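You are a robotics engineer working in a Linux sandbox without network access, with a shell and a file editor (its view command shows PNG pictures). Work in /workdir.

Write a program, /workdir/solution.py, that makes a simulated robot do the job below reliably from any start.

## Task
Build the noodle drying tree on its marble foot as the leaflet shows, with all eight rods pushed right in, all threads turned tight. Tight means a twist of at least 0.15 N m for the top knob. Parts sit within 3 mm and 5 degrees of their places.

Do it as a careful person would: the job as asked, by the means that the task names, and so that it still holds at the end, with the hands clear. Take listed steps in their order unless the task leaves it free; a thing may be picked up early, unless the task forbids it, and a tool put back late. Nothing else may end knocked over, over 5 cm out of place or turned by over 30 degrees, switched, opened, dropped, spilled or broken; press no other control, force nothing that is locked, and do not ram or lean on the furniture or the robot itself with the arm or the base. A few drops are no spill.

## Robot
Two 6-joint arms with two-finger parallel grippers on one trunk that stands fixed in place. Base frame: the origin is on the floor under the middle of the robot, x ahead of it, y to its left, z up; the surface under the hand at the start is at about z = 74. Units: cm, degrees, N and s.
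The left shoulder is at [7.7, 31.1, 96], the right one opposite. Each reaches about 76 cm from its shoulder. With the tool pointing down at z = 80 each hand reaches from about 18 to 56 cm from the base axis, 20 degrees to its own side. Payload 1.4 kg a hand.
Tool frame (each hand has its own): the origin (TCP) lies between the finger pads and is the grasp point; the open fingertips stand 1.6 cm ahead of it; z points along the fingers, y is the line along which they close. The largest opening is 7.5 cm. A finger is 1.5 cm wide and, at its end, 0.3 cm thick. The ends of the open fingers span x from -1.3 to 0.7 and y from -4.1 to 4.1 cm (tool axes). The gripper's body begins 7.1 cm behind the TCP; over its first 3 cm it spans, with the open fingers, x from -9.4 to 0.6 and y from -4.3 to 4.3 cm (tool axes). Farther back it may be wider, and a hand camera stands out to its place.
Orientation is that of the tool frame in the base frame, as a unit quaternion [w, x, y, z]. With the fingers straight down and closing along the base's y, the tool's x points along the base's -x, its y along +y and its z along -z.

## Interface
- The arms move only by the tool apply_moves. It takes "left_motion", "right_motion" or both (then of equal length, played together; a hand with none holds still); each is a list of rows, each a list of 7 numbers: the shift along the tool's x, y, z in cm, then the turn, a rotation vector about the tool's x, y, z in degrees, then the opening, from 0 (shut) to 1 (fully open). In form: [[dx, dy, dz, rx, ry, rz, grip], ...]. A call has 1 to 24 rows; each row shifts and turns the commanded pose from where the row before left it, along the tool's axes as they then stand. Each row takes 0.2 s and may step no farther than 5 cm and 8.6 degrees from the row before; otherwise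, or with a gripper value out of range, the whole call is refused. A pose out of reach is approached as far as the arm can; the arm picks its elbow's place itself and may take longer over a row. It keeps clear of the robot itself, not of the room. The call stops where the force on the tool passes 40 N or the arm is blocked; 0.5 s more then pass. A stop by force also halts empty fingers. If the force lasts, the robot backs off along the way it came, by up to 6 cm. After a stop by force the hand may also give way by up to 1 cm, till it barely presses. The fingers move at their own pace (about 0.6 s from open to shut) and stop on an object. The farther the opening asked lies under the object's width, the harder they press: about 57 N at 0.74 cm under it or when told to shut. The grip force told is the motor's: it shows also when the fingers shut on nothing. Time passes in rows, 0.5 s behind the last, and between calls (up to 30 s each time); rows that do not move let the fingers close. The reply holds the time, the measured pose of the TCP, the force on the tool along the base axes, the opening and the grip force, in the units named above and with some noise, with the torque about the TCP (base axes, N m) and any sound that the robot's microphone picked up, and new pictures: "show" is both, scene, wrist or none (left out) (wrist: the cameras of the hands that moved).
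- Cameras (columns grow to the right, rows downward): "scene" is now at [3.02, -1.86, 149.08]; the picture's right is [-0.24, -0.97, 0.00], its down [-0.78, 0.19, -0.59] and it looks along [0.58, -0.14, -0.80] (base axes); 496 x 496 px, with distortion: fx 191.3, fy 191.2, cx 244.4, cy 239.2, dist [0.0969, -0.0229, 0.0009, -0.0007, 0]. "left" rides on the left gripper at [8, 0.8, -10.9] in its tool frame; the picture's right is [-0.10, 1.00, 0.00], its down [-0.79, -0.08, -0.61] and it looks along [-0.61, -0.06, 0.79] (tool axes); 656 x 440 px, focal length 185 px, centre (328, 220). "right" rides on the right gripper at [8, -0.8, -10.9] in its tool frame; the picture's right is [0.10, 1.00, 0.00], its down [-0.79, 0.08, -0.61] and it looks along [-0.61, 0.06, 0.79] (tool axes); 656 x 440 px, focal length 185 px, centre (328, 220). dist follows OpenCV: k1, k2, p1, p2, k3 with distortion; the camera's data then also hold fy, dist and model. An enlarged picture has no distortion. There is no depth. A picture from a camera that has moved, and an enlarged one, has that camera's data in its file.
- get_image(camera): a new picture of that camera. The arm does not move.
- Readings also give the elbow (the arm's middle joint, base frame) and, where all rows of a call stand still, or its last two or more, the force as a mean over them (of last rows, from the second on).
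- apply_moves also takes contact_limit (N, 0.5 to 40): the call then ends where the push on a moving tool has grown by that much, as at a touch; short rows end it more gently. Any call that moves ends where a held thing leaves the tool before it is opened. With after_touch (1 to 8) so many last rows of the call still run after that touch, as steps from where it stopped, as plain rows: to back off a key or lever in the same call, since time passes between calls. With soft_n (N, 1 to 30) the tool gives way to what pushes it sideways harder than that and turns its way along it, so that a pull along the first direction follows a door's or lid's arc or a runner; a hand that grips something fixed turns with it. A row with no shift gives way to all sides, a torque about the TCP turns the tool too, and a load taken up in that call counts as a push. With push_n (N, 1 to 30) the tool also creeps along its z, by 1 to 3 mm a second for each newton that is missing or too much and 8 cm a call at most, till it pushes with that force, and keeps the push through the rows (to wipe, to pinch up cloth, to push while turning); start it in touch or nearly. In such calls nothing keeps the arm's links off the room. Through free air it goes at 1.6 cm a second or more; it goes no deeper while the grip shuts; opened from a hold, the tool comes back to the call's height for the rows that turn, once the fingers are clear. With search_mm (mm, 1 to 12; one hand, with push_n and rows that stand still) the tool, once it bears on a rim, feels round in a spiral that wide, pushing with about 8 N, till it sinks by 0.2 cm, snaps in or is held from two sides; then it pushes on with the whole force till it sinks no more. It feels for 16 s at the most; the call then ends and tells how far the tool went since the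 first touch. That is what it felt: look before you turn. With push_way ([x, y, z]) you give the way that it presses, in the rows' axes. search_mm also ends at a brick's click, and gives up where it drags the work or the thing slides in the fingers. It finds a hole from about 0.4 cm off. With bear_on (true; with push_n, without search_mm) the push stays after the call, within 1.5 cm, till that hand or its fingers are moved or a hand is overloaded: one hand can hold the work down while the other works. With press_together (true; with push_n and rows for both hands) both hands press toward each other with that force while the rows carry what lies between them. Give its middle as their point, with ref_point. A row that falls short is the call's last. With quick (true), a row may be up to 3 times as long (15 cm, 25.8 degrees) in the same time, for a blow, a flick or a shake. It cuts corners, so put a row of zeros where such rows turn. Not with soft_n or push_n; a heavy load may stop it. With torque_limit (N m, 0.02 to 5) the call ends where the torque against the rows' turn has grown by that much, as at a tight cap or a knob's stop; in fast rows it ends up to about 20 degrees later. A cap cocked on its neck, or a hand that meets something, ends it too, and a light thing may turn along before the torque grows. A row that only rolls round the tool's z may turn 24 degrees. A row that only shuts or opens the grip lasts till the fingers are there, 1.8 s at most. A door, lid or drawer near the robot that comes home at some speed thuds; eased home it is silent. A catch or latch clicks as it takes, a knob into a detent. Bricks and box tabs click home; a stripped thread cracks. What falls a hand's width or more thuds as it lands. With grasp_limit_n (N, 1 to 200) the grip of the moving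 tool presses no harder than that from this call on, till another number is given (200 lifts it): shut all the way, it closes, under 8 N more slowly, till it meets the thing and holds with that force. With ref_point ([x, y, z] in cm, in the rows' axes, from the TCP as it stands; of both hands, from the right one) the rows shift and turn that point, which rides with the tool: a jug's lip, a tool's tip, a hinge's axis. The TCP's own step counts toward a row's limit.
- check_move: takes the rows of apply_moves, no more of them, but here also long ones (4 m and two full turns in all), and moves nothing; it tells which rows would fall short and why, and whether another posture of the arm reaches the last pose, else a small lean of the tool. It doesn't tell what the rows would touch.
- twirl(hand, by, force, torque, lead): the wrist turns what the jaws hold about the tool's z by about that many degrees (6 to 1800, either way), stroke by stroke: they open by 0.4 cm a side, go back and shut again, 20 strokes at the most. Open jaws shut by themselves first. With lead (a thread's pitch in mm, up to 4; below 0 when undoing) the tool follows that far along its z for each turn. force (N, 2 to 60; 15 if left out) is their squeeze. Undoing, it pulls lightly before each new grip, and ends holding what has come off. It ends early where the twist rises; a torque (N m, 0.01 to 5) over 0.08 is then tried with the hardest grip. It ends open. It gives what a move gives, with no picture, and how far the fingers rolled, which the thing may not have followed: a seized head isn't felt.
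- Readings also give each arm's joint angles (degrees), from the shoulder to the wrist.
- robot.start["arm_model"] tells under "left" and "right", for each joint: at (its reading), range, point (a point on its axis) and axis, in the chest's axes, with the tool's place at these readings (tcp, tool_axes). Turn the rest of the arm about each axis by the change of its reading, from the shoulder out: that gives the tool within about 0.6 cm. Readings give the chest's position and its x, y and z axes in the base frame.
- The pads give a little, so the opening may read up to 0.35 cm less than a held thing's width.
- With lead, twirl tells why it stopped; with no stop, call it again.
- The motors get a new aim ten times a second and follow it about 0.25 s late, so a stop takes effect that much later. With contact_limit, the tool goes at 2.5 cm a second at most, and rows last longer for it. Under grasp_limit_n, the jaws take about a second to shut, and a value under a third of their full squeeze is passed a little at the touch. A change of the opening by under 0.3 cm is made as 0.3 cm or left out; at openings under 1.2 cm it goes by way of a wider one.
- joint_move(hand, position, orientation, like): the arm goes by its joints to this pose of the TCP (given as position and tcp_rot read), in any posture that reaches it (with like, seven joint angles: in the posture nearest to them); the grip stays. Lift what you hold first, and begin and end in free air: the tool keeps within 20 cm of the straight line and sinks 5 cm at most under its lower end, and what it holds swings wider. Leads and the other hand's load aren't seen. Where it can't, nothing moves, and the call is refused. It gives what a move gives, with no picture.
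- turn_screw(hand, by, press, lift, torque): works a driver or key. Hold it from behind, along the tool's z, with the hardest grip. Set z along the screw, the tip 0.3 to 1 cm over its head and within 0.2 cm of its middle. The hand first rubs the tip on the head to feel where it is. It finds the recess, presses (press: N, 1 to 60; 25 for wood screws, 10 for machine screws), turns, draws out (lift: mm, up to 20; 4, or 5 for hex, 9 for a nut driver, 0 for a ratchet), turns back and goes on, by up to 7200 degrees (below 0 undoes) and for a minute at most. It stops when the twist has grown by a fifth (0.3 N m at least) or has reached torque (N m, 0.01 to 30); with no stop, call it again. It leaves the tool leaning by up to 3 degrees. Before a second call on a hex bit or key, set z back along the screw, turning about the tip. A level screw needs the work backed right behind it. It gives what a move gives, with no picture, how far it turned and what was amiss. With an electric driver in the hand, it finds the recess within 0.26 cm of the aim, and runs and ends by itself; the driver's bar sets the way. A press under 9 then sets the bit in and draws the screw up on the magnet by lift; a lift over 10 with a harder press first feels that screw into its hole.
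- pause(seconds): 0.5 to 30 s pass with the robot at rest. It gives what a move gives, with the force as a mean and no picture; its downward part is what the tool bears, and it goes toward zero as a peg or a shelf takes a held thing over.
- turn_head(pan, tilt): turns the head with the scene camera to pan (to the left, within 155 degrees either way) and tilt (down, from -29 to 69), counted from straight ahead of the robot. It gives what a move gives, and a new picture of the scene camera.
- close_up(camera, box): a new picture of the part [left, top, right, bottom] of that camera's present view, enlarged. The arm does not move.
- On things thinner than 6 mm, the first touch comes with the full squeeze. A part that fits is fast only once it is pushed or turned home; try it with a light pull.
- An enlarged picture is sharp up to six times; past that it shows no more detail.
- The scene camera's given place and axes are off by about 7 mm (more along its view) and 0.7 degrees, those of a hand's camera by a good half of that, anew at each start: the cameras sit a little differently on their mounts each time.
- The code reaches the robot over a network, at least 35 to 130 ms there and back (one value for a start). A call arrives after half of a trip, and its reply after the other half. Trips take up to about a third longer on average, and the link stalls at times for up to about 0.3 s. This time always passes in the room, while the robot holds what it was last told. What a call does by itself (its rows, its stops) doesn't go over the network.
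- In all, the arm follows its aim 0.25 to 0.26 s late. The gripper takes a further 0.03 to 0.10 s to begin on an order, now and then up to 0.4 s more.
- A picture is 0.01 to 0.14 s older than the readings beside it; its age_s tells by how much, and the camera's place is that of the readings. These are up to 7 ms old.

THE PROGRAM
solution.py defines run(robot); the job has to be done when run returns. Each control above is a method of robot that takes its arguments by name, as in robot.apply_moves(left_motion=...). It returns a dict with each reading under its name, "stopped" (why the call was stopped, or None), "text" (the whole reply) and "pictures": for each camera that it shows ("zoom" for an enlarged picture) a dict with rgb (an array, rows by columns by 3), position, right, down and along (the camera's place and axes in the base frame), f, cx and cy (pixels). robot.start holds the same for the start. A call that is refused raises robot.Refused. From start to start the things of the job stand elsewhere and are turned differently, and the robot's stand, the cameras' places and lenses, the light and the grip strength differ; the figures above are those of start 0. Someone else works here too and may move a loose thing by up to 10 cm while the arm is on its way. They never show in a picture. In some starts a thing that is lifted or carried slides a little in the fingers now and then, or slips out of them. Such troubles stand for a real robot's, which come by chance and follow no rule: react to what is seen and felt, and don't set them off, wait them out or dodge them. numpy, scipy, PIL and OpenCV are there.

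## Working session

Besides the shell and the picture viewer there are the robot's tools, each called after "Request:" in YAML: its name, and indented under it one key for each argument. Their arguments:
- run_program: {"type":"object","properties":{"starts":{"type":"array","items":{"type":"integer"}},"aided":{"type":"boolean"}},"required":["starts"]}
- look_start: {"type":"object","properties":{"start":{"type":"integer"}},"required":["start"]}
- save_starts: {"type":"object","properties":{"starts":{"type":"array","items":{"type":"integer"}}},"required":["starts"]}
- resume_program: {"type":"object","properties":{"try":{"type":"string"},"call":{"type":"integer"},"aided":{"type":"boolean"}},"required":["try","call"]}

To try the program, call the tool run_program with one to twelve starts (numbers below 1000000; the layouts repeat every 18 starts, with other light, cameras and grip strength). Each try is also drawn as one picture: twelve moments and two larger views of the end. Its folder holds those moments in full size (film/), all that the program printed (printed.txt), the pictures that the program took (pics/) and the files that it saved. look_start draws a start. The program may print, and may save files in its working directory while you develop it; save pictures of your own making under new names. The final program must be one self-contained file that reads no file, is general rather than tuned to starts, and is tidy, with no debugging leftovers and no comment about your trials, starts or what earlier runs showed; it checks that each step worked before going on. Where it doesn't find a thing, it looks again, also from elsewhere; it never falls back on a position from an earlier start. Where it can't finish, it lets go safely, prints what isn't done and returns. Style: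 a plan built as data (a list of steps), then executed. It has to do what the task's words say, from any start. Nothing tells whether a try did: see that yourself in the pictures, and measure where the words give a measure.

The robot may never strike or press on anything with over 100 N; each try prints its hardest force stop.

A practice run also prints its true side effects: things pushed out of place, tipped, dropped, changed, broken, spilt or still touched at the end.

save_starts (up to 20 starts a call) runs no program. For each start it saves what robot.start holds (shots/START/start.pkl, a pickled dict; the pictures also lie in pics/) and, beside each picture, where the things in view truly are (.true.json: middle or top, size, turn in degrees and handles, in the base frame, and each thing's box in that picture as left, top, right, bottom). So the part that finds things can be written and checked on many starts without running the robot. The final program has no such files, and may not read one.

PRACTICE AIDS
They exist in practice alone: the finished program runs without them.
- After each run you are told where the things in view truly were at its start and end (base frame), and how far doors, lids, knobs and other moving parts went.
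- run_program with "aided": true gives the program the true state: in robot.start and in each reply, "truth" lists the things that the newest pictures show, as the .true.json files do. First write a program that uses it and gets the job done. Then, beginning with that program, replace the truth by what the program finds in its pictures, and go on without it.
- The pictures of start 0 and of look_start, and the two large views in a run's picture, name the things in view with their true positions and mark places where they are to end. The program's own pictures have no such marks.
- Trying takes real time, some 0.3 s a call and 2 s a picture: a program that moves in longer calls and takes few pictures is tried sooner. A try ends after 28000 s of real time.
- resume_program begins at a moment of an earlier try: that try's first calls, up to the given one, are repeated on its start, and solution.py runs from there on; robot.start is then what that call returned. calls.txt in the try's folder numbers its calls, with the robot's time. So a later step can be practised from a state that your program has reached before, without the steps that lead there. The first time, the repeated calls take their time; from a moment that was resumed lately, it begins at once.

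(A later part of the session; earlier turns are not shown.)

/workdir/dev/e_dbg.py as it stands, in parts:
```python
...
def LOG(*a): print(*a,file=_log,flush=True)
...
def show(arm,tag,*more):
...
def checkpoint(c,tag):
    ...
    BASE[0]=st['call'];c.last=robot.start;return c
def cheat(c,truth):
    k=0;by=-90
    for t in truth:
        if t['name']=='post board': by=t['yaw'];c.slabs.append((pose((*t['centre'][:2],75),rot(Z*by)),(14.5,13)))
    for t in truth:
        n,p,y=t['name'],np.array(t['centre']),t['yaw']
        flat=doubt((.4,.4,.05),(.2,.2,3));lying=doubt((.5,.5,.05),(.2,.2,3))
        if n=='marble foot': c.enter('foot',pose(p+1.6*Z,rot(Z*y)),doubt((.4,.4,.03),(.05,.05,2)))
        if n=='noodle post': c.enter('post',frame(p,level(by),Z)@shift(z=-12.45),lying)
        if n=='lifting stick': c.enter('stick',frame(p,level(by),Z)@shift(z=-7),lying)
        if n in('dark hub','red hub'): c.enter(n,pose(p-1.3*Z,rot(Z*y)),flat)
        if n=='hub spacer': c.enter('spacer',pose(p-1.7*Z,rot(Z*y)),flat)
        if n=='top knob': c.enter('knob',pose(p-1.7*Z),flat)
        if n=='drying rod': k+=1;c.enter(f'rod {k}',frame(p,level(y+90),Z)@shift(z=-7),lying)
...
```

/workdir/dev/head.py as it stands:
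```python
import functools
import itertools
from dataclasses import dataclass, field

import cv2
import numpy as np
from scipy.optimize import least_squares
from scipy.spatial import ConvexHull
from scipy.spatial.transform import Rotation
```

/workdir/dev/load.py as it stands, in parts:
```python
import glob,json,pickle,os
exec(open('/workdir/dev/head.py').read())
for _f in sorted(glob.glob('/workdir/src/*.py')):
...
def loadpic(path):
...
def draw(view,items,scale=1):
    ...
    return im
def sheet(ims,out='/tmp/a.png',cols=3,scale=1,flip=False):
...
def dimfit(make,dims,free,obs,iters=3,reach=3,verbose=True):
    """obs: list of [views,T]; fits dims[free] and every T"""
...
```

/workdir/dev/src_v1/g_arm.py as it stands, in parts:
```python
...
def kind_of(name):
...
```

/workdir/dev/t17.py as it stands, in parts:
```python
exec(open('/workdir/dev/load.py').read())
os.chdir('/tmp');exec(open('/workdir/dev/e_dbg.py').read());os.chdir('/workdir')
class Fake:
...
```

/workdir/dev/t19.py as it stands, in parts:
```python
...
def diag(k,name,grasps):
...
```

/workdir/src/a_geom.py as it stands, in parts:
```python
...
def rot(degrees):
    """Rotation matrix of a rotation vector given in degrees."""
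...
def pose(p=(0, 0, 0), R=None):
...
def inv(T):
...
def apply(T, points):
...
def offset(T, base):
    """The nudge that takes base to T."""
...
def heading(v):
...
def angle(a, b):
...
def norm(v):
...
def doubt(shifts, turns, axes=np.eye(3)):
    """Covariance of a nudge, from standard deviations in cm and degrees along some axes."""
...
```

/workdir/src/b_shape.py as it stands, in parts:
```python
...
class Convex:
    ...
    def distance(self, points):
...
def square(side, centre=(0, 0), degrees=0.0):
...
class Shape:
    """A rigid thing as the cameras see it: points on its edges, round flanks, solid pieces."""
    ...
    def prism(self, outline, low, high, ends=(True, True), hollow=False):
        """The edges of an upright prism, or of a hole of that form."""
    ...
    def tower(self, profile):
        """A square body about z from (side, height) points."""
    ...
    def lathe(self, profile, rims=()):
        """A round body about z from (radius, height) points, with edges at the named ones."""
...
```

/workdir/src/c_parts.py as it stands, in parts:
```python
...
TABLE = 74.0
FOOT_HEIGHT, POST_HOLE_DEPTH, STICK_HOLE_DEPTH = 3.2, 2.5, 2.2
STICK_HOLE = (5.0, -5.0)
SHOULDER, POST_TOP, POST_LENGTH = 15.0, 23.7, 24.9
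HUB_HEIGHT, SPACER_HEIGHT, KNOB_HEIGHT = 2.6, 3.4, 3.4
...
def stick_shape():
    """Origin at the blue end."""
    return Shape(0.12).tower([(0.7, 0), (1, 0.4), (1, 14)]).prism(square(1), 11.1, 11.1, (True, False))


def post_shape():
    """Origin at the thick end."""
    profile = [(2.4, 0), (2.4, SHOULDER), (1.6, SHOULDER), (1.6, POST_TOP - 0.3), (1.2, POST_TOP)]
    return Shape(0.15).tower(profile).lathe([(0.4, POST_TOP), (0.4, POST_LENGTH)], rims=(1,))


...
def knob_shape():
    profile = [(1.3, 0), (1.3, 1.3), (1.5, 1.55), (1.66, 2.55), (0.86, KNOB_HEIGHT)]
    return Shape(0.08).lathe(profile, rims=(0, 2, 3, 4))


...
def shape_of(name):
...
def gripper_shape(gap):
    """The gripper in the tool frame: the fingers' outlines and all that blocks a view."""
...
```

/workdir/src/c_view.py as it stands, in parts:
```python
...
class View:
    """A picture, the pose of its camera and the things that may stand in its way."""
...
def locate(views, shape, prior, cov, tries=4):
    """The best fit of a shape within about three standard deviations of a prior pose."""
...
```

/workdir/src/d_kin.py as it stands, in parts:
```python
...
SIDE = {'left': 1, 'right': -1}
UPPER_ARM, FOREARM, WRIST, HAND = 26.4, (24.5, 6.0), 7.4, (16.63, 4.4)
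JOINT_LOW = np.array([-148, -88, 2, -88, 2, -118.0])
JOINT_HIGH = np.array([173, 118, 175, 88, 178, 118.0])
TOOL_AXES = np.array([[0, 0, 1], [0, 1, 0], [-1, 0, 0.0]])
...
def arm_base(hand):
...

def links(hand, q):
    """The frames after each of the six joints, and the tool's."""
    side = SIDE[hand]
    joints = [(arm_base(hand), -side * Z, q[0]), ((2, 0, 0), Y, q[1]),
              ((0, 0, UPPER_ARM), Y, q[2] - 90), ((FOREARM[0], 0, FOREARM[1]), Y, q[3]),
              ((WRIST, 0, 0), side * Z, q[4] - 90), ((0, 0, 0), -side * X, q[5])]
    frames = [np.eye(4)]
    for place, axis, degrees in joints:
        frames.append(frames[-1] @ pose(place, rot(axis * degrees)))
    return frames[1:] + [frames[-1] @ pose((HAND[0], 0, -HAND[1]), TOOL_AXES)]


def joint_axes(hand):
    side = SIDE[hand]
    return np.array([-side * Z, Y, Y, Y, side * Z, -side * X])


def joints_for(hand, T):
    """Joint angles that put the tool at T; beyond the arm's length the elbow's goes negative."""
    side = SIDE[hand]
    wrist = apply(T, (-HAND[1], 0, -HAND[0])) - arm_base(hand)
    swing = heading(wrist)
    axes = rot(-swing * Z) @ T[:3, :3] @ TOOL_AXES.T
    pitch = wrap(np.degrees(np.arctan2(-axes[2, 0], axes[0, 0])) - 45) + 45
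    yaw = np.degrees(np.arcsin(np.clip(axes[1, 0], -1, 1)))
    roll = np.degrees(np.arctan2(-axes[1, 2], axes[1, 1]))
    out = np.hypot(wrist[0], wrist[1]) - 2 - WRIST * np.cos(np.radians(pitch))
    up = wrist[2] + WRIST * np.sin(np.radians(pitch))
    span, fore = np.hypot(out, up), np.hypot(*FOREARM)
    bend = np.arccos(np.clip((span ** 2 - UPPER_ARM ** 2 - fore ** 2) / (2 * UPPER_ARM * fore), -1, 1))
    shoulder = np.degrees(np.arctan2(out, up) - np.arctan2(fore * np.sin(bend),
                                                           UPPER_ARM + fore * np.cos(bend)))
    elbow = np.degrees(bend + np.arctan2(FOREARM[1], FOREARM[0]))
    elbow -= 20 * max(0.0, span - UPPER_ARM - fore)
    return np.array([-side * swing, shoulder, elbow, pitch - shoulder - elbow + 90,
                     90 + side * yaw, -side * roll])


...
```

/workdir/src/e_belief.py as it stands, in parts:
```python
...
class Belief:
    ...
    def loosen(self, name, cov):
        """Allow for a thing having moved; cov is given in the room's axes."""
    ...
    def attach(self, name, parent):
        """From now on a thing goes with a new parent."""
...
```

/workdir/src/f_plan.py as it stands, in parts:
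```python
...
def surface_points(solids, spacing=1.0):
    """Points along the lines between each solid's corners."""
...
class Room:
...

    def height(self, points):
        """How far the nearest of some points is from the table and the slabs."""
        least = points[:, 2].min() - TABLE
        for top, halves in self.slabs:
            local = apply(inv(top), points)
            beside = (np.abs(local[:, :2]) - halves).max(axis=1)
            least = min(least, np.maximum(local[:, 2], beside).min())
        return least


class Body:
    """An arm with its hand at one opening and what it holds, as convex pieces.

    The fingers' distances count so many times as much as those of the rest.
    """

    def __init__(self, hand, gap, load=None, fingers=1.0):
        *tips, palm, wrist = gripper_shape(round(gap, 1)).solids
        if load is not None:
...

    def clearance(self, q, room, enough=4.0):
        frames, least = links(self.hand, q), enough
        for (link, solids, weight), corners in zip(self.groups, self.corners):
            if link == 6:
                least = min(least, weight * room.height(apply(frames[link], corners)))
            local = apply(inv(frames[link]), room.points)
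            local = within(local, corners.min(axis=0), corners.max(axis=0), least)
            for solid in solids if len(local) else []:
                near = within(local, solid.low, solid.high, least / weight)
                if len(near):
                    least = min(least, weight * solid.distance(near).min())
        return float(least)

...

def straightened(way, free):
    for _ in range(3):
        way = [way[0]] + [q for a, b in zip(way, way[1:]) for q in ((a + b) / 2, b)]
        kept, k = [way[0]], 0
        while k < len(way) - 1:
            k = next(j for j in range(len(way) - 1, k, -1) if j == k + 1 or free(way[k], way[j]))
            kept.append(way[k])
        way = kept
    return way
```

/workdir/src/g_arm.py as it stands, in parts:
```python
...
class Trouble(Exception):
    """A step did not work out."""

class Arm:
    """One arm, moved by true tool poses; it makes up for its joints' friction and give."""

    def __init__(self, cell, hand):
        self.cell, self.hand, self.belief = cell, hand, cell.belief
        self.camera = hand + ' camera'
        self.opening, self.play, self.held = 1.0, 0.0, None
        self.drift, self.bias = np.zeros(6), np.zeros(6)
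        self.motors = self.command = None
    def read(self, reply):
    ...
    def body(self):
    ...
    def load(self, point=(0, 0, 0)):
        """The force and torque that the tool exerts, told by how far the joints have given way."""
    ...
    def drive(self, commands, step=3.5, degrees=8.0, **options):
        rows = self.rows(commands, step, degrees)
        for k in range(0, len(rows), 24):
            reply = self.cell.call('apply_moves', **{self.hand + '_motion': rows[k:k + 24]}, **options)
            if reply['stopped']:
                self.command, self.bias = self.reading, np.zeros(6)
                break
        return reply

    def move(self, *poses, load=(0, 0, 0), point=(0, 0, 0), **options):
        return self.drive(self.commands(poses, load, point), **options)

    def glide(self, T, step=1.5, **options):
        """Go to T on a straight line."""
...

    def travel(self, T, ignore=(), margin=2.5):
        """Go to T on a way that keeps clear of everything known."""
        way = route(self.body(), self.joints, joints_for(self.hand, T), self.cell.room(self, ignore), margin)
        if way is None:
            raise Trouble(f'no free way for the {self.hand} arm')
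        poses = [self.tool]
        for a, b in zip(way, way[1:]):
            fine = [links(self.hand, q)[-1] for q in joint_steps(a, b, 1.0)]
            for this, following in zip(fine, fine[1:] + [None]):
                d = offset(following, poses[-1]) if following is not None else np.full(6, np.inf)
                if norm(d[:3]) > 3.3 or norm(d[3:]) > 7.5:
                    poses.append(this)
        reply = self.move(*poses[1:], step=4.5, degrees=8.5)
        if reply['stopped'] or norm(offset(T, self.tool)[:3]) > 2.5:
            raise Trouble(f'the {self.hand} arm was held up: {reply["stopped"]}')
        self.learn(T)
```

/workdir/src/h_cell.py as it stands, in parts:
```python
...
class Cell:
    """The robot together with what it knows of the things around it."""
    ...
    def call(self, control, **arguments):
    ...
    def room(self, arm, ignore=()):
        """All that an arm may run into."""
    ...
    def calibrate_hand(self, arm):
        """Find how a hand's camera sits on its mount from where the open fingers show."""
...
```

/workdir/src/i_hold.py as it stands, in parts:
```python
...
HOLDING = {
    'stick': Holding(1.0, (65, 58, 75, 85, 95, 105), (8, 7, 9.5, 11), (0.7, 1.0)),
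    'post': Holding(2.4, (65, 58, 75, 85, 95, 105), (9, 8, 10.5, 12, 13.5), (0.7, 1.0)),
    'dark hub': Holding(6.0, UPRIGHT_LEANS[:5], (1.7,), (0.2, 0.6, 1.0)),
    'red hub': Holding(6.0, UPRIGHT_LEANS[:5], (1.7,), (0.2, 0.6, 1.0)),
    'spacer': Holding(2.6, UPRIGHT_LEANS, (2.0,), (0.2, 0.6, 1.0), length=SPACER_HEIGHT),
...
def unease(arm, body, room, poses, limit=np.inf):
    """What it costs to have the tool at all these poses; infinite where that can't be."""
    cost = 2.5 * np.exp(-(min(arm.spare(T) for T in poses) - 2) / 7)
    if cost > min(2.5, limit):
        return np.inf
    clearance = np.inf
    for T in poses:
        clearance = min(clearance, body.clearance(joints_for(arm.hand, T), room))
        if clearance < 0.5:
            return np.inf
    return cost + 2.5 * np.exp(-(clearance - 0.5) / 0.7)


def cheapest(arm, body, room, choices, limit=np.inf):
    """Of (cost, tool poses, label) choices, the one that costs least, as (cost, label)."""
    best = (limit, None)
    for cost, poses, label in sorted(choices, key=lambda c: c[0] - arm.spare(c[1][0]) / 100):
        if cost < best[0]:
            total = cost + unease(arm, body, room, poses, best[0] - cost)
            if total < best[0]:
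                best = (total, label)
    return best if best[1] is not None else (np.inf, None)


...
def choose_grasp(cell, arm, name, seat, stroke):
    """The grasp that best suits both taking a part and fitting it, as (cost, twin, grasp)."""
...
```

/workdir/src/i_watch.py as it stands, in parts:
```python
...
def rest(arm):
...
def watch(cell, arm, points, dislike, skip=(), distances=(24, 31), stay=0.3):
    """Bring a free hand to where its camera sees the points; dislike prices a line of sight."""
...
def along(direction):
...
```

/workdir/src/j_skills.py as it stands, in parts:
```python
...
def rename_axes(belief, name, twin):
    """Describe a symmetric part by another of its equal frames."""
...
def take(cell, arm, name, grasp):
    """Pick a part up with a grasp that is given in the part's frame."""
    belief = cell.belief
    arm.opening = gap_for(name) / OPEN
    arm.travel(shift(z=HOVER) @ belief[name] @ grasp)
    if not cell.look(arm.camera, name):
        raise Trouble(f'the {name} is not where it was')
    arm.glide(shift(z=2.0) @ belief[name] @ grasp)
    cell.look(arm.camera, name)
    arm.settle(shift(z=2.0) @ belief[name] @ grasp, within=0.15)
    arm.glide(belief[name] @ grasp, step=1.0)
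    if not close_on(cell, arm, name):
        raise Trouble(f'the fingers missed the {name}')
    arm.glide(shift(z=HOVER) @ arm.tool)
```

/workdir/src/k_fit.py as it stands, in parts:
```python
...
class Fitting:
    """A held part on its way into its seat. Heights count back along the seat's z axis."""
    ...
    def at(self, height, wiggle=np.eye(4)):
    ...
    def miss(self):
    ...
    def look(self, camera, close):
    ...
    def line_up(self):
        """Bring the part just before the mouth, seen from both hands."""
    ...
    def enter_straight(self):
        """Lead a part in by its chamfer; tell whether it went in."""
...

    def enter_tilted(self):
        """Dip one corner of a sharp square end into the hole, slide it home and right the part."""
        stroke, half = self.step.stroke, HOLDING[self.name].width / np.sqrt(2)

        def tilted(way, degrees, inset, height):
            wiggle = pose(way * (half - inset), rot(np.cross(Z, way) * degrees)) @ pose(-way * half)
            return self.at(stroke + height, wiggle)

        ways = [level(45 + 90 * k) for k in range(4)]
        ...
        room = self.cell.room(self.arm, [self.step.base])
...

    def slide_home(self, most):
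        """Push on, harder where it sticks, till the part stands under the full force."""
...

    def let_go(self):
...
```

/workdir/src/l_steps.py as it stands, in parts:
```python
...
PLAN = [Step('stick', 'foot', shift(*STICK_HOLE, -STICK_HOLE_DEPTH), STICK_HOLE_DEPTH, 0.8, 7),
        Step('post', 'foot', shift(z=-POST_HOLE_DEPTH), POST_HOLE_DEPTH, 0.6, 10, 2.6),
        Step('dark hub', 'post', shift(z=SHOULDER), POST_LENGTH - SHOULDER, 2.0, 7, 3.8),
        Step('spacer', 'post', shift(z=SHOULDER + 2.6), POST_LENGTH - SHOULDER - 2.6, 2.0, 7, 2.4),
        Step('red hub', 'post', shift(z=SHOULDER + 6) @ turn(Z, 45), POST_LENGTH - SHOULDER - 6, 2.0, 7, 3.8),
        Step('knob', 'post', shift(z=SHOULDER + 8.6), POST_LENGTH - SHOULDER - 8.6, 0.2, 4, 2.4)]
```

View /tmp/a.png

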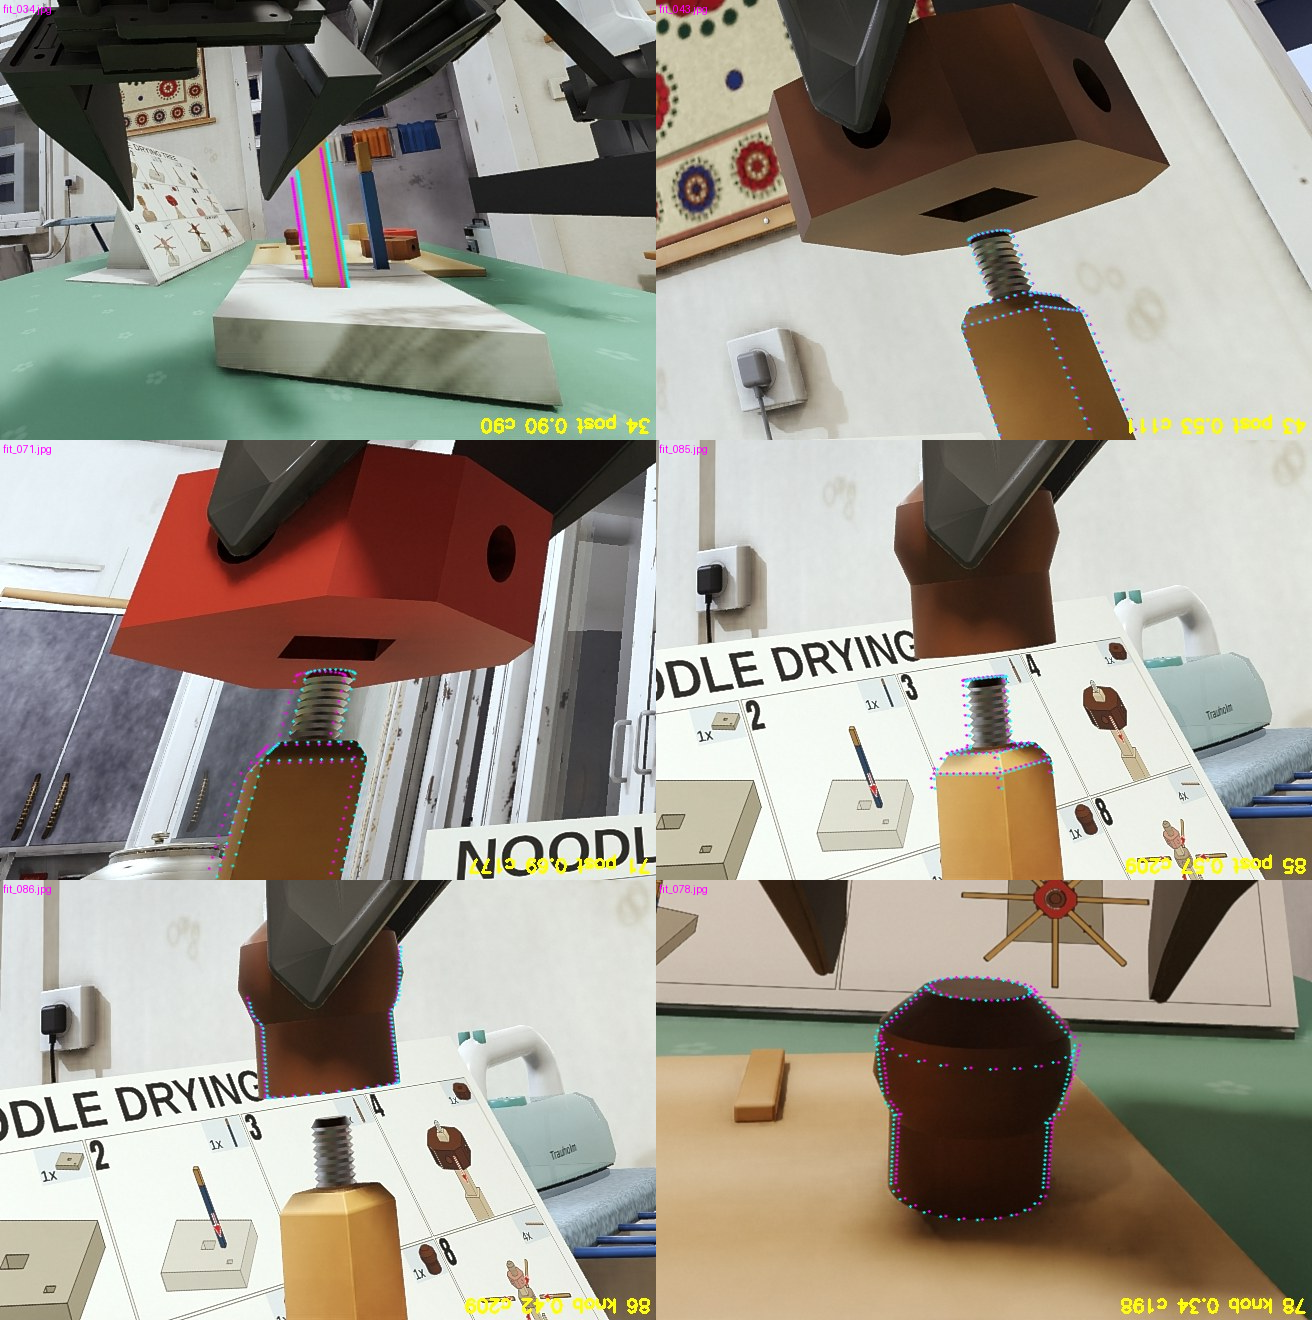

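```bash
cd /workdir; cat >> dev/load.py <<'E'
def shots(run):
    """call -> (view, shot)"""
    S=pickle.load(open(f'{run}/shots.pkl','rb'));log=pickle.load(open(f'{run}/log.pkl','rb'))
    files=sorted(glob.glob(f'{run}/pics/*_zoom.png'),key=lambda f:int(os.path.basename(f).split('_')[0]))
    calls=[i for i,(n,kw,d) in enumerate(log) if 'zoom' in d['pictures']]
    base=S[0]['call']-min(calls,key=lambda c:abs(c-S[0]['call'])) if S[0]['call'] not in calls else 0
    m=dict(zip(calls,files));out={}
    for s in S:
        if s['call'] in m:
            v=View(loadpic(m[s['call']]),s['camera'],s['cam'])
            v.screens=[(gripper_shape(round(s['gaps'][h],1)),s['poses'][h],.3) for h in SIDE]
            out[s['call']]=(v,s)
    return out
E
cat > dev/t21.py <<'E'
exec(open('/workdir/dev/load.py').read())
S=shots('runs/013_start0')
def knob(r0,z1,r2,z2,r3,z3,r4): return Shape(0.06).lathe([(r0,0),(r0,z1),(r2,z2),(r3,z3),(r4,3.4)],rims=(0,4))
obs=[[[S[c][0]],S[c][1]['poses']['knob']] for c in (196,198,203,206,208,209)]
d=dict(r0=1.3,z1=1.3,r2=1.7,z2=2.0,r3=1.6,z3=2.8,r4=.9)
for o in obs: o[1]=locate(o[0],knob(**d),o[1],doubt(.2,2)).pose
d=dimfit(knob,d,list(d),obs,iters=5,reach=4)
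ims=[draw(o[0][0],[(knob(**d),o[1])]) for o in obs]
sheet(ims,'/tmp/a.png',3,.8,True)
def post(top,ch,cw,r,sh,bc,bw):
    return Shape(0.1).tower([(2.4-2*bw,0),(2.4,bc),(2.4,sh),(1.6,sh),(1.6,top-ch),(1.6-2*cw,top)]).lathe([(r,top),(r,24.9)],rims=(1,))
d=dict(top=23.7,ch=.3,cw=.2,r=.37,sh=15.2,bc=.25,bw=.2)
obs=[]
for c in (55,57,67,73,105,108,110,111,139,142,172,177,206,209):
    v,s=S[c];T=s['poses']['post']
    v.screens+= [(shape_of(n),s['poses'][n],.1) for n in ('foot','dark hub','knob','red hub') if not (n=='red hub' and c>180)]
    obs.append([[v],locate([v],post(**d),T,doubt(.2,.5)).pose])
d=dimfit(post,d,list(d),obs,iters=4,reach=3)
sheet([draw(o[0][0],[(post(**d),o[1])]) for o in obs[:4]],'/tmp/b.png',2,1,True)
E
python3 dev/t21.py
```

```text
{'r0': (1.385, 0.003), 'z1': (1.307, 0.011), 'r2': (1.683, 0.004), 'z2': (1.997, 0.011), 'r3': (1.583, 0.005), 'z3': (2.796, 0.009), 'r4': (0.885, 0.007)} rms 0.27
{'top': (23.683, 0.004), 'ch': (0.309, 0.003), 'cw': (0.202, 0.004), 'r': (0.352, 0.002), 'sh': (15.196, 0.075), 'bc': (0.311, 0.019), 'bw': (0.193, 0.021)} rms 0.28
```

View /tmp/a.png

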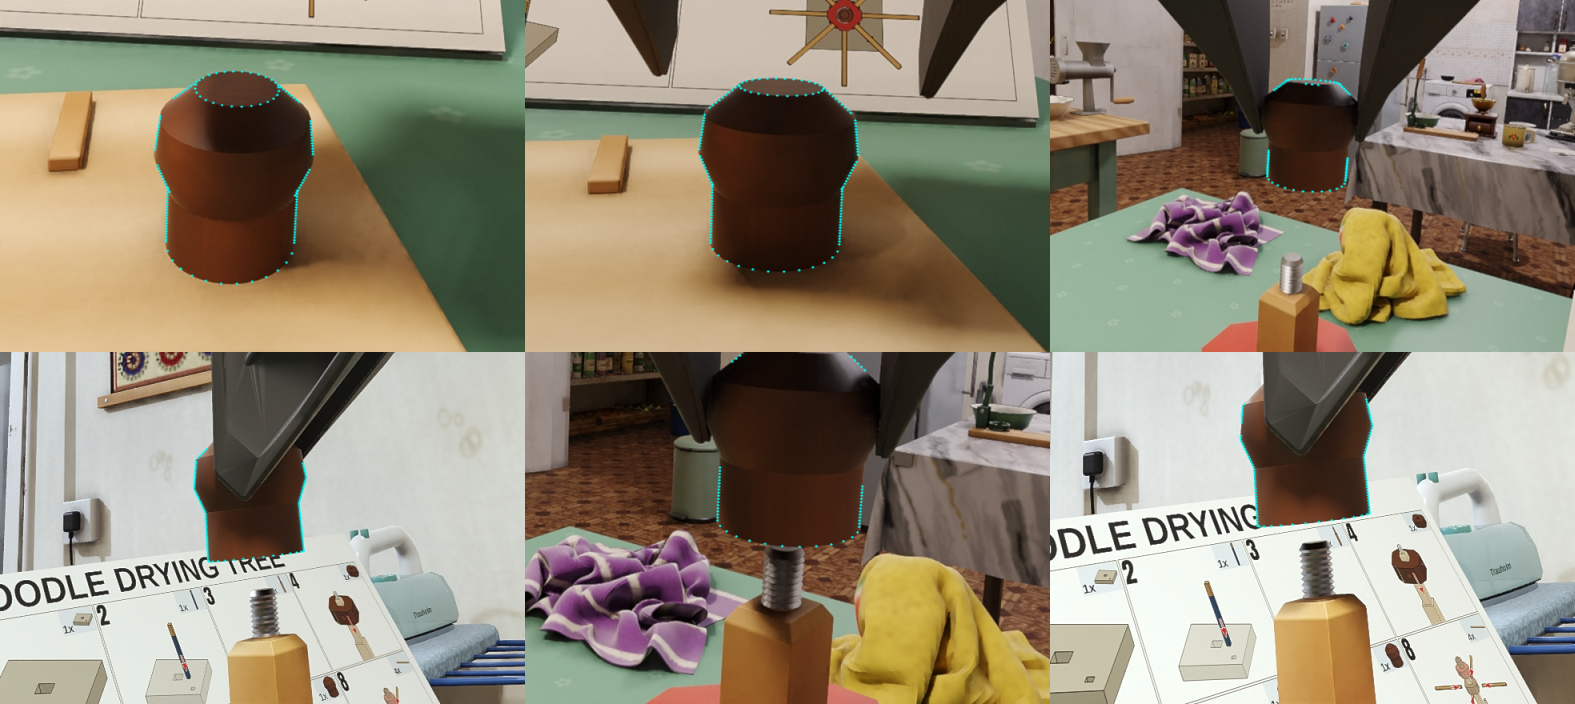

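View /tmp/b.png

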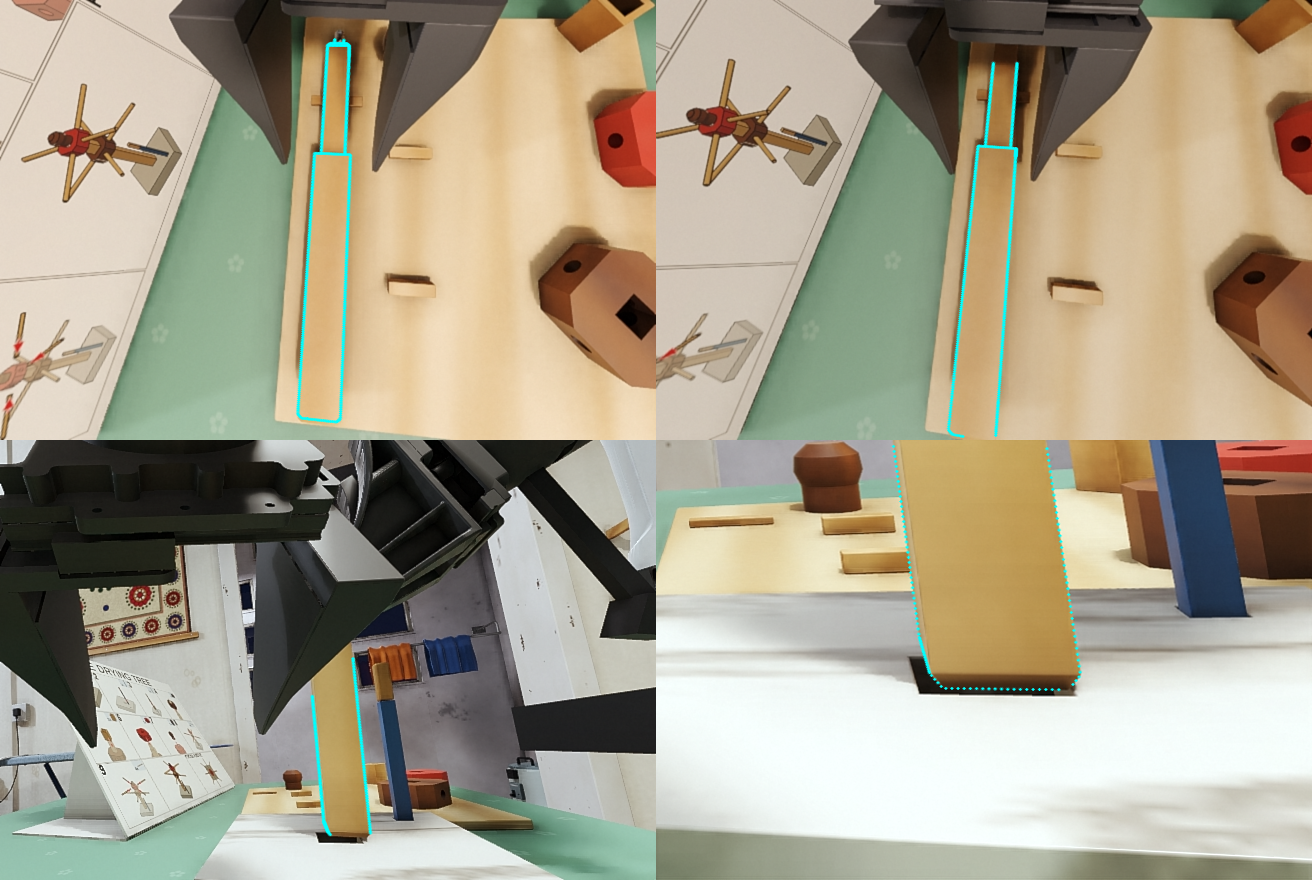

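```bash
cd /workdir; cat > dev/t22.py <<'E'
exec(open('/workdir/dev/load.py').read())
def stick(bc,bw,blue): return Shape(0.1).tower([(1-2*bw,0),(1,bc),(1,14)]).prism(square(1),blue,blue,(True,False))
d=dict(bc=.3,bw=.18,blue=11.1);obs=[]
for run,cs in (('runs/013_start0',(20,22,27,31,35,36,49,50)),('runs/012_start2',(21,23,28,31,36,37))):
  S=shots(run)
  for c in cs:
    v,s=S[c];T=s['poses']['stick']
    v.screens+= [(shape_of(n),s['poses'][n],.1) for n in ('foot',)]
    obs.append([[v],locate([v],stick(**d),T,doubt(.4,2)).pose])
d=dimfit(stick,d,list(d),obs,iters=4,reach=3)
sheet([draw(o[0][0],[(stick(**d),o[1])]) for o in [obs[k] for k in (0,1,3,5,8,9)]],'/tmp/b.png',3,.8,True)
E
python3 dev/t22.py
```

```text
{'bc': (0.309, 0.009), 'bw': (0.157, 0.005), 'blue': (11.063, 0.02)} rms 0.24
```

View /tmp/b.png

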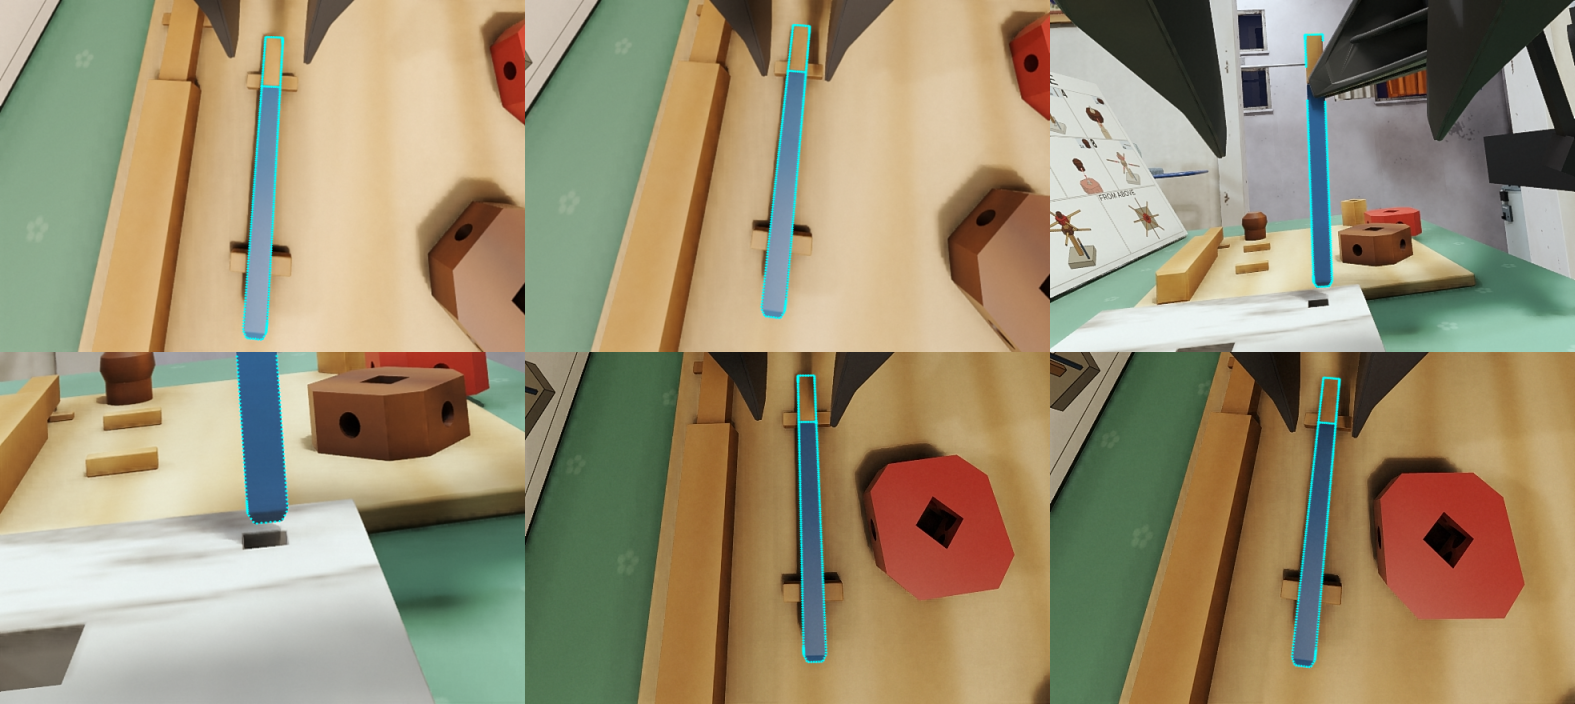

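```bash
cd /workdir; python3 - <<'E'
s=open('src/c_parts.py').read()
s=s.replace("3.2, 2.5, 2.2","3.2, 2.4, 2.2").replace("15.0, 23.7, 24.9","15.2, 23.7, 24.9")
s=s.replace("tower([(0.7, 0), (1, 0.4), (1, 14)]).prism(square(1), 11.1, 11.1, (True, False))","tower([(0.69, 0), (1, 0.3), (1, 14)]).prism(square(1), 11, 11, (True, False))")
s=s.replace("""    profile = [(2.4, 0), (2.4, SHOULDER), (1.6, SHOULDER), (1.6, POST_TOP - 0.3), (1.2, POST_TOP)]
    return Shape(0.15).tower(profile).lathe([(0.4, POST_TOP), (0.4, POST_LENGTH)], rims=(1,))""",
"""    profile = [(2, 0), (2.4, 0.3), (2.4, SHOULDER), (1.6, SHOULDER), (1.6, POST_TOP - 0.3), (1.2, POST_TOP)]
    return Shape(0.15).tower(profile).lathe([(0.36, POST_TOP), (0.36, POST_LENGTH)], rims=(1,))""")
s=s.replace("""[(1.3, 0), (1.3, 1.3), (1.5, 1.55), (1.66, 2.55), (0.86, KNOB_HEIGHT)]
    return Shape(0.08).lathe(profile, rims=(0, 2, 3, 4))""","""[(1.39, 0), (1.39, 1.3), (1.69, 2.0), (1.59, 2.8), (0.89, KNOB_HEIGHT)]
    return Shape(0.08).lathe(profile, rims=(0, 4))""")
open('src/c_parts.py','w').write(s)

s=open('src/d_kin.py').read()
a=s.index("def links(");b=s.index("def joints_for")
s=s[:a]+'''def joint_axes(hand):
    side = SIDE[hand]
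    return np.array([-side * Z, Y, Y, Y, side * Z, -side * X])


@functools.cache
def joint_terms(hand):
    """Each joint's transform, as the terms that go with 1, the angle's sine and its versine."""
    terms = np.zeros((3, 6, 4, 4))
    places = [arm_base(hand), (2, 0, 0), (0, 0, UPPER_ARM), (FOREARM[0], 0, FOREARM[1]), WRIST * X, 0 * X]
    for k, (place, axis) in enumerate(zip(places, joint_axes(hand))):
        cross = np.cross(np.eye(3), axis)
        terms[0, k], terms[1, k, :3, :3], terms[2, k, :3, :3] = pose(place), cross, cross @ cross
    return terms


def links(hand, q):
    """The frames after each of the six joints, and the tool's; q may hold rows of postures."""
    angles = np.radians(q - np.array([0, 0, 90, 0, 90, 0]))[..., None, None]
    fixed, sine, versine = joint_terms(hand)
    steps = np.moveaxis(fixed + np.sin(angles) * sine + (1 - np.cos(angles)) * versine, -3, 0)
    return list(itertools.accumulate([*steps, pose((HAND[0], 0, -HAND[1]), TOOL_AXES)], np.matmul))


'''+s[b:]
open('src/d_kin.py','w').write(s)

s=open('src/f_plan.py').read()
a=s.index("    def height(self, points)");b=s.index("class Body")
s=s[:a]+'''    def height(self, points):
        """For each row of points, how far the nearest is from the table and the slabs."""
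        least = points[..., 2] - TABLE
        for top, halves in self.slabs:
            local = apply(inv(top), points)
            beside = (np.abs(local[..., :2]) - halves).max(axis=-1)
            least = np.minimum(least, np.maximum(local[..., 2], beside))
        return least.min(axis=-1)


'''+s[b:]
a=s.index("    def clearance(self, q");b=s.index("def straightened")
s=s[:a]+'''    def clearances(self, postures, room, enough=4.0):
        frames, least = links(self.hand, np.asarray(postures)), np.full(len(postures), enough)
        for (link, solids, weight), corners in zip(self.groups, self.corners):
            axes, places = frames[link][:, :3, :3], frames[link][:, :3, 3]
            if link == 6:
                world = corners @ axes.transpose(0, 2, 1) + places[:, None]
                least = np.minimum(least, weight * room.height(world))
            low, high = corners.min(axis=0), corners.max(axis=0)
            middles, radius = axes @ (low + high) / 2 + places, norm(high - low) / 2 + enough
            points = room.points[within(room.points, middles.min(axis=0), middles.max(axis=0), radius)]
            rows, columns = np.nonzero(cdist(middles, points) < radius)
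            local = np.einsum('ki,kij->kj', points[columns] - places[rows], axes[rows])
            for solid in solids:
                near = within(local, solid.low, solid.high, enough / weight)
                np.minimum.at(least, rows[near], weight * solid.distance(local[near]))
        return least

    def clearance(self, q, room):
        return float(self.clearances([q], room)[0])

    def points(self, q):
        frames = links(self.hand, q)
        return np.vstack([apply(frames[link], surface_points(solids, 2.0)) for link, solids, _ in self.groups])


def within(points, low, high, margin):
    return np.all((points > low - margin) & (points < high + margin), axis=1)


def joint_steps(a, b, degrees):
    travel = np.abs(b - a) @ (1.6, 1.4, 1.2, 0.8, 0.7, 0.5)
    return np.linspace(a, b, 2 + int(travel / degrees))[1:]


def route(body, start, goal, room):
    """Corners of a free way in joint space, as wide of everything as may be; or None."""
    ends = np.array([start, goal])
    at_ends = body.clearances(ends, room) - 0.15

    def free(margin, a, b):
        postures = joint_steps(a, b, 2.5)
        needed = np.minimum((at_ends + 0.02 * margin * cdist(postures, ends, 'cityblock')).min(axis=1), margin)
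        return all((body.clearances(postures[k::4], room, margin) >= needed[k::4]).all()
                   for k in (3, 1, 0, 2) if k < len(postures))

    for margin, tries in ((2.5, 250), (1.6, 500), (0.9, 1500)):
        way = grown_way(body.hand, start, goal, functools.partial(free, margin), tries)
        if way is not None:
            return straightened(way, functools.partial(free, margin))
    return None


def grown_way(hand, start, goal, free, tries):
    """Grow trees of free steps from both ends till they meet; lifts and retreats are tried first."""
    if free(start, goal):
        return [start, goal]
    rng = np.random.default_rng(1)
    low = np.maximum(np.minimum(start, goal) - (25, 35, 35, 45, 45, 60), JOINT_LOW + (6, 6, 20, 6, 12, 6))
    high = np.minimum(np.maximum(start, goal) + (25, 15, 25, 35, 45, 60), JOINT_HIGH - (6, 6, 8, 6, 12, 6))
    trees = [[[start]], [[goal]]]
    for k in range(tries):
        own, other = trees[k % 2], trees[1 - k % 2]
        if k < 8 or k % 6 < 2:
            branch = own[rng.integers(len(own))]
            T = links(hand, branch[-1])[-1]
            away = rng.uniform(0, 8) * Z - rng.uniform(0, 6) * T[:3, 2] + rng.normal(0, min(k / 10, 3), 3)
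            q = np.clip(joints_for(hand, pose(away) @ T), low, high)
        else:
            target = rng.uniform(low, high)
            branch = min(own, key=lambda way: norm(way[-1] - target))
            q = branch[-1] + (target - branch[-1]) * min(1, rng.uniform(8, 45) / norm(target - branch[-1]))
        if free(branch[-1], q):
            own.append(branch + [q])
            meeting = min(other, key=lambda way: norm(way[-1] - q))
            if free(q, meeting[-1]):
                way = own[-1] + meeting[::-1]
                return way[::-1] if k % 2 else way
    return None


'''+s[b:]
open('src/f_plan.py','w').write(s)
s=open('dev/head.py').read()
s=s.replace("from scipy.spatial.transform","from scipy.spatial.distance import cdist\nfrom scipy.spatial.transform")
open('dev/head.py','w').write(s)
s=open('src/g_arm.py').read()
s=s.replace("def travel(self, T, ignore=(), margin=2.5)","def travel(self, T, ignore=())").replace("self.cell.room(self, ignore), margin)","self.cell.room(self, ignore))")
open('src/g_arm.py','w').write(s)
s=open('src/i_hold.py').read()
a=s.index("    clearance = np.inf\n");b=s.index("def cheapest")
s=s[:a]+'''    clearance = body.clearances([joints_for(arm.hand, T) for T in poses], room).min()
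    return cost + 2.5 * np.exp(-(clearance - 0.5) / 0.7) if clearance > 0.5 else np.inf


'''+s[b:]
open('src/i_hold.py','w').write(s)
E
python3 dev/t20.py; python3 dev/t17.py
```

```text
[ 41.12  13.92 161.41 -69.98  92.37   0.02] [-9.57 42.14 93.04 49.25 65.37 79.46] 2.160162597041973 2.4287979880187778
2.16 1.6 0.87 0.68 0.94 1.05 1.34 1.05 0.81 0.58 0.36 0.25 0.17 0.22 0.41 0.5 0.58 1.08 1.71 2.43 [array([ 41.12,  13.92, 161.41, -69.98,  92.37,   0.02]), array([ 38.4 ,  -0.81, 167.  , -61.28,  89.75,  -0.7 ]), array([-11.84,  37.7 ,  88.08,  59.69,  65.57,  76.97]), array([-9.57, 42.14, 93.04, 49.25, 65.37, 79.46])] 0.3946082592010498
0 stick 1.67 0.2 [-0.97  0.   11.26] 75
0 post 4.66 0.2 [-0.91  0.   13.92] 65
0 dark hub 2.0 0.1 [-0.71  0.    2.41] 45
0 spacer 1.11 0.1 [-0.71  0.    2.71] 45
0 red hub 1.09 0.1 [-0.71  0.    2.41] 45
0 knob 1.12 0.6 [-0.57  0.    2.67] 45
2 stick 1.32 0.2 [-0.68  0.   11.18] 75
2 post 3.43 0.2 [-0.91  0.   13.92] 65
2 dark hub inf 0.1
2 spacer 1.07 0.1 [-0.71  0.    2.71] 45
2 red hub 1.78 0.1 [-0.14  0.    1.84] 45
2 knob 1.15 0.4 [-0.28  0.    2.38] 45
5 stick 0.84 0.1 [-0.63  0.   11.3 ] 65
5 post 1.86 0.3 [-0.91  0.   13.92] 65
5 dark hub 4.4 0.1 [-0.71  0.    2.41] 45
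5 spacer inf 0.1
5 red hub inf 0.1
5 knob 1.59 0.3 [-0.57  0.    2.67] 45
14 stick 0.59 0.1 [-0.63  0.    8.3 ] 65
14 post 3.63 0.3 [-0.91  0.   13.92] 65
14 dark hub 2.01 0.1 [-0.82  0.    2.27] 55
14 spacer 1.43 0.1 [-0.71  0.    2.71] 45
14 red hub 1.35 0.1 [-0.14  0.    1.84] 45
14 knob 1.38 0.5 [-0.28  0.    2.38] 45
```

```bash
cd /workdir; python3 - <<'E'
s=open('src/l_steps.py').read()
s=s.replace("POST_HOLE_DEPTH, 0.6, 10, 2.6","POST_HOLE_DEPTH, 0.8, 7, 2.6")
open('src/l_steps.py','w').write(s)
s=open('src/k_fit.py').read()
a=s.index("    def enter_tilted");b=s.index("    def slide_home")
s=s[:a]+s[b:]
open('src/k_fit.py','w').write(s)
s=open('src/g_arm.py').read()
s=s.replace("""                self.command, self.bias = self.reading, np.zeros(6)
                break
        return reply
""","""                self.command, self.bias = self.reading, np.zeros(6)
                break
        if self.held and self.gap < HOLDING[kind_of(self.held)].width - 0.6:
            name, self.held = self.held, None
            self.belief.attach(name, None)
            raise Lost(name, f'the {name} slipped out of the fingers')
        return reply
""")
s=s.replace('''class Arm:''','''class Lost(Trouble):
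    """A part is not where it was believed to be."""

    def __init__(self, name, text):
        super().__init__(text)
        self.name = name


class Arm:''')
open('src/g_arm.py','w').write(s)
s=open('src/j_skills.py').read()
s=s.replace("raise Trouble(f'the {name} is not","raise Lost(name, f'the {name} is not").replace("raise Trouble(f'the fingers missed","raise Lost(name, f'the fingers missed")
open('src/j_skills.py','w').write(s)
s=open('dev/e_dbg.py').read()
s=s.replace("def cheat(c,truth):\n    k=0;by=-90","def cheat(c,truth,only=None):\n    k=0;by=-90\n    if only: truth=[t for t in truth if only.split()[-1] in t['name'] and only.split()[0] in t['name']]")
open('dev/e_dbg.py','w').write(s)
E
cat > dev/e6.py <<'E'
_push=Fitting.push
def _p(self,poses,force):
    _push(self,poses,force);show(self.arm,f'push {force.round(1)} n{len(poses)}',self.miss())
Fitting.push=_p
def calib(c,A):
    B=c.belief;LOG(c.calibrate_hand(A));F=B['foot'][:3,3];be=heading(F-arm_base(A.hand))
    pts=apply(B['foot'],shape_of('foot').corners())
    for d,down in ((0,75),(45,45),(-45,45)):
        watch(c,A,pts,along(rot(Z*(be+d))@rot(Y*down)@X),skip=['foot'],stay=0);c.look(A.camera,'foot')
    rest(A)
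def do(c,step):
    B=c.belief;name=step.part
    t=time.time();(cost,S,G),R=min(((choose_grasp(c,a,name,B[step.base]@step.seat,step.stroke),a) for a in c.arms.values()),key=lambda x:x[0][0]);LOG(name,R.hand,cost,time.time()-t,G[:3,3],angle(G[:3,2],-Z))
    rest(c.other(R));rename_axes(B,name,S);take(c,R,name,G);show(R,'taken')
    f=Fitting(c,R,step);f.line_up();show(R,'lined',f.miss(),'doubt',np.sqrt(np.diag(B.doubt(name,step.base))),'grip',offset(R.grip,inv(G)))
    checkpoint(c,name+' lined')
    if name=='knob': return
    for k in range(3):
        if f.enter_straight(): break
        f.look(f.helper.camera,True);R.glide(f.at(step.stroke+.6));B.loosen(name,doubt((.1,.01,.1),(.1,1,.1),R.tool))
        for cam in (R.camera,f.helper.camera): f.look(cam,True)
    else: raise Trouble('no entry')
    f.slide_home(step.force);f.let_go()
    for cam in (R.camera,f.helper.camera): c.look(cam,step.base,name)
    LOG('rel',offset(B.values[name],f.place));checkpoint(c,name)
def main(robot):
    c=Cell(robot);R=c.arms['right'];L=c.arms['left'];B=c.belief
    cheat(c,robot.start['truth'])
    rest(R);calib(c,L);calib(c,R);checkpoint(c,'foot')
    for step in PLAN:
        for k in range(3):
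            try: do(c,step);break
            except Lost as e:
                LOG('LOST',e)
                for a in c.arms.values(): a.opening=1;rest(a)
                cheat(c,c.call('get_image',camera='scene')['truth'],e.name)
E
dev/mk.sh dev/e_common.py dev/e_dbg.py dev/e6.py
```

```text
(no output)
```

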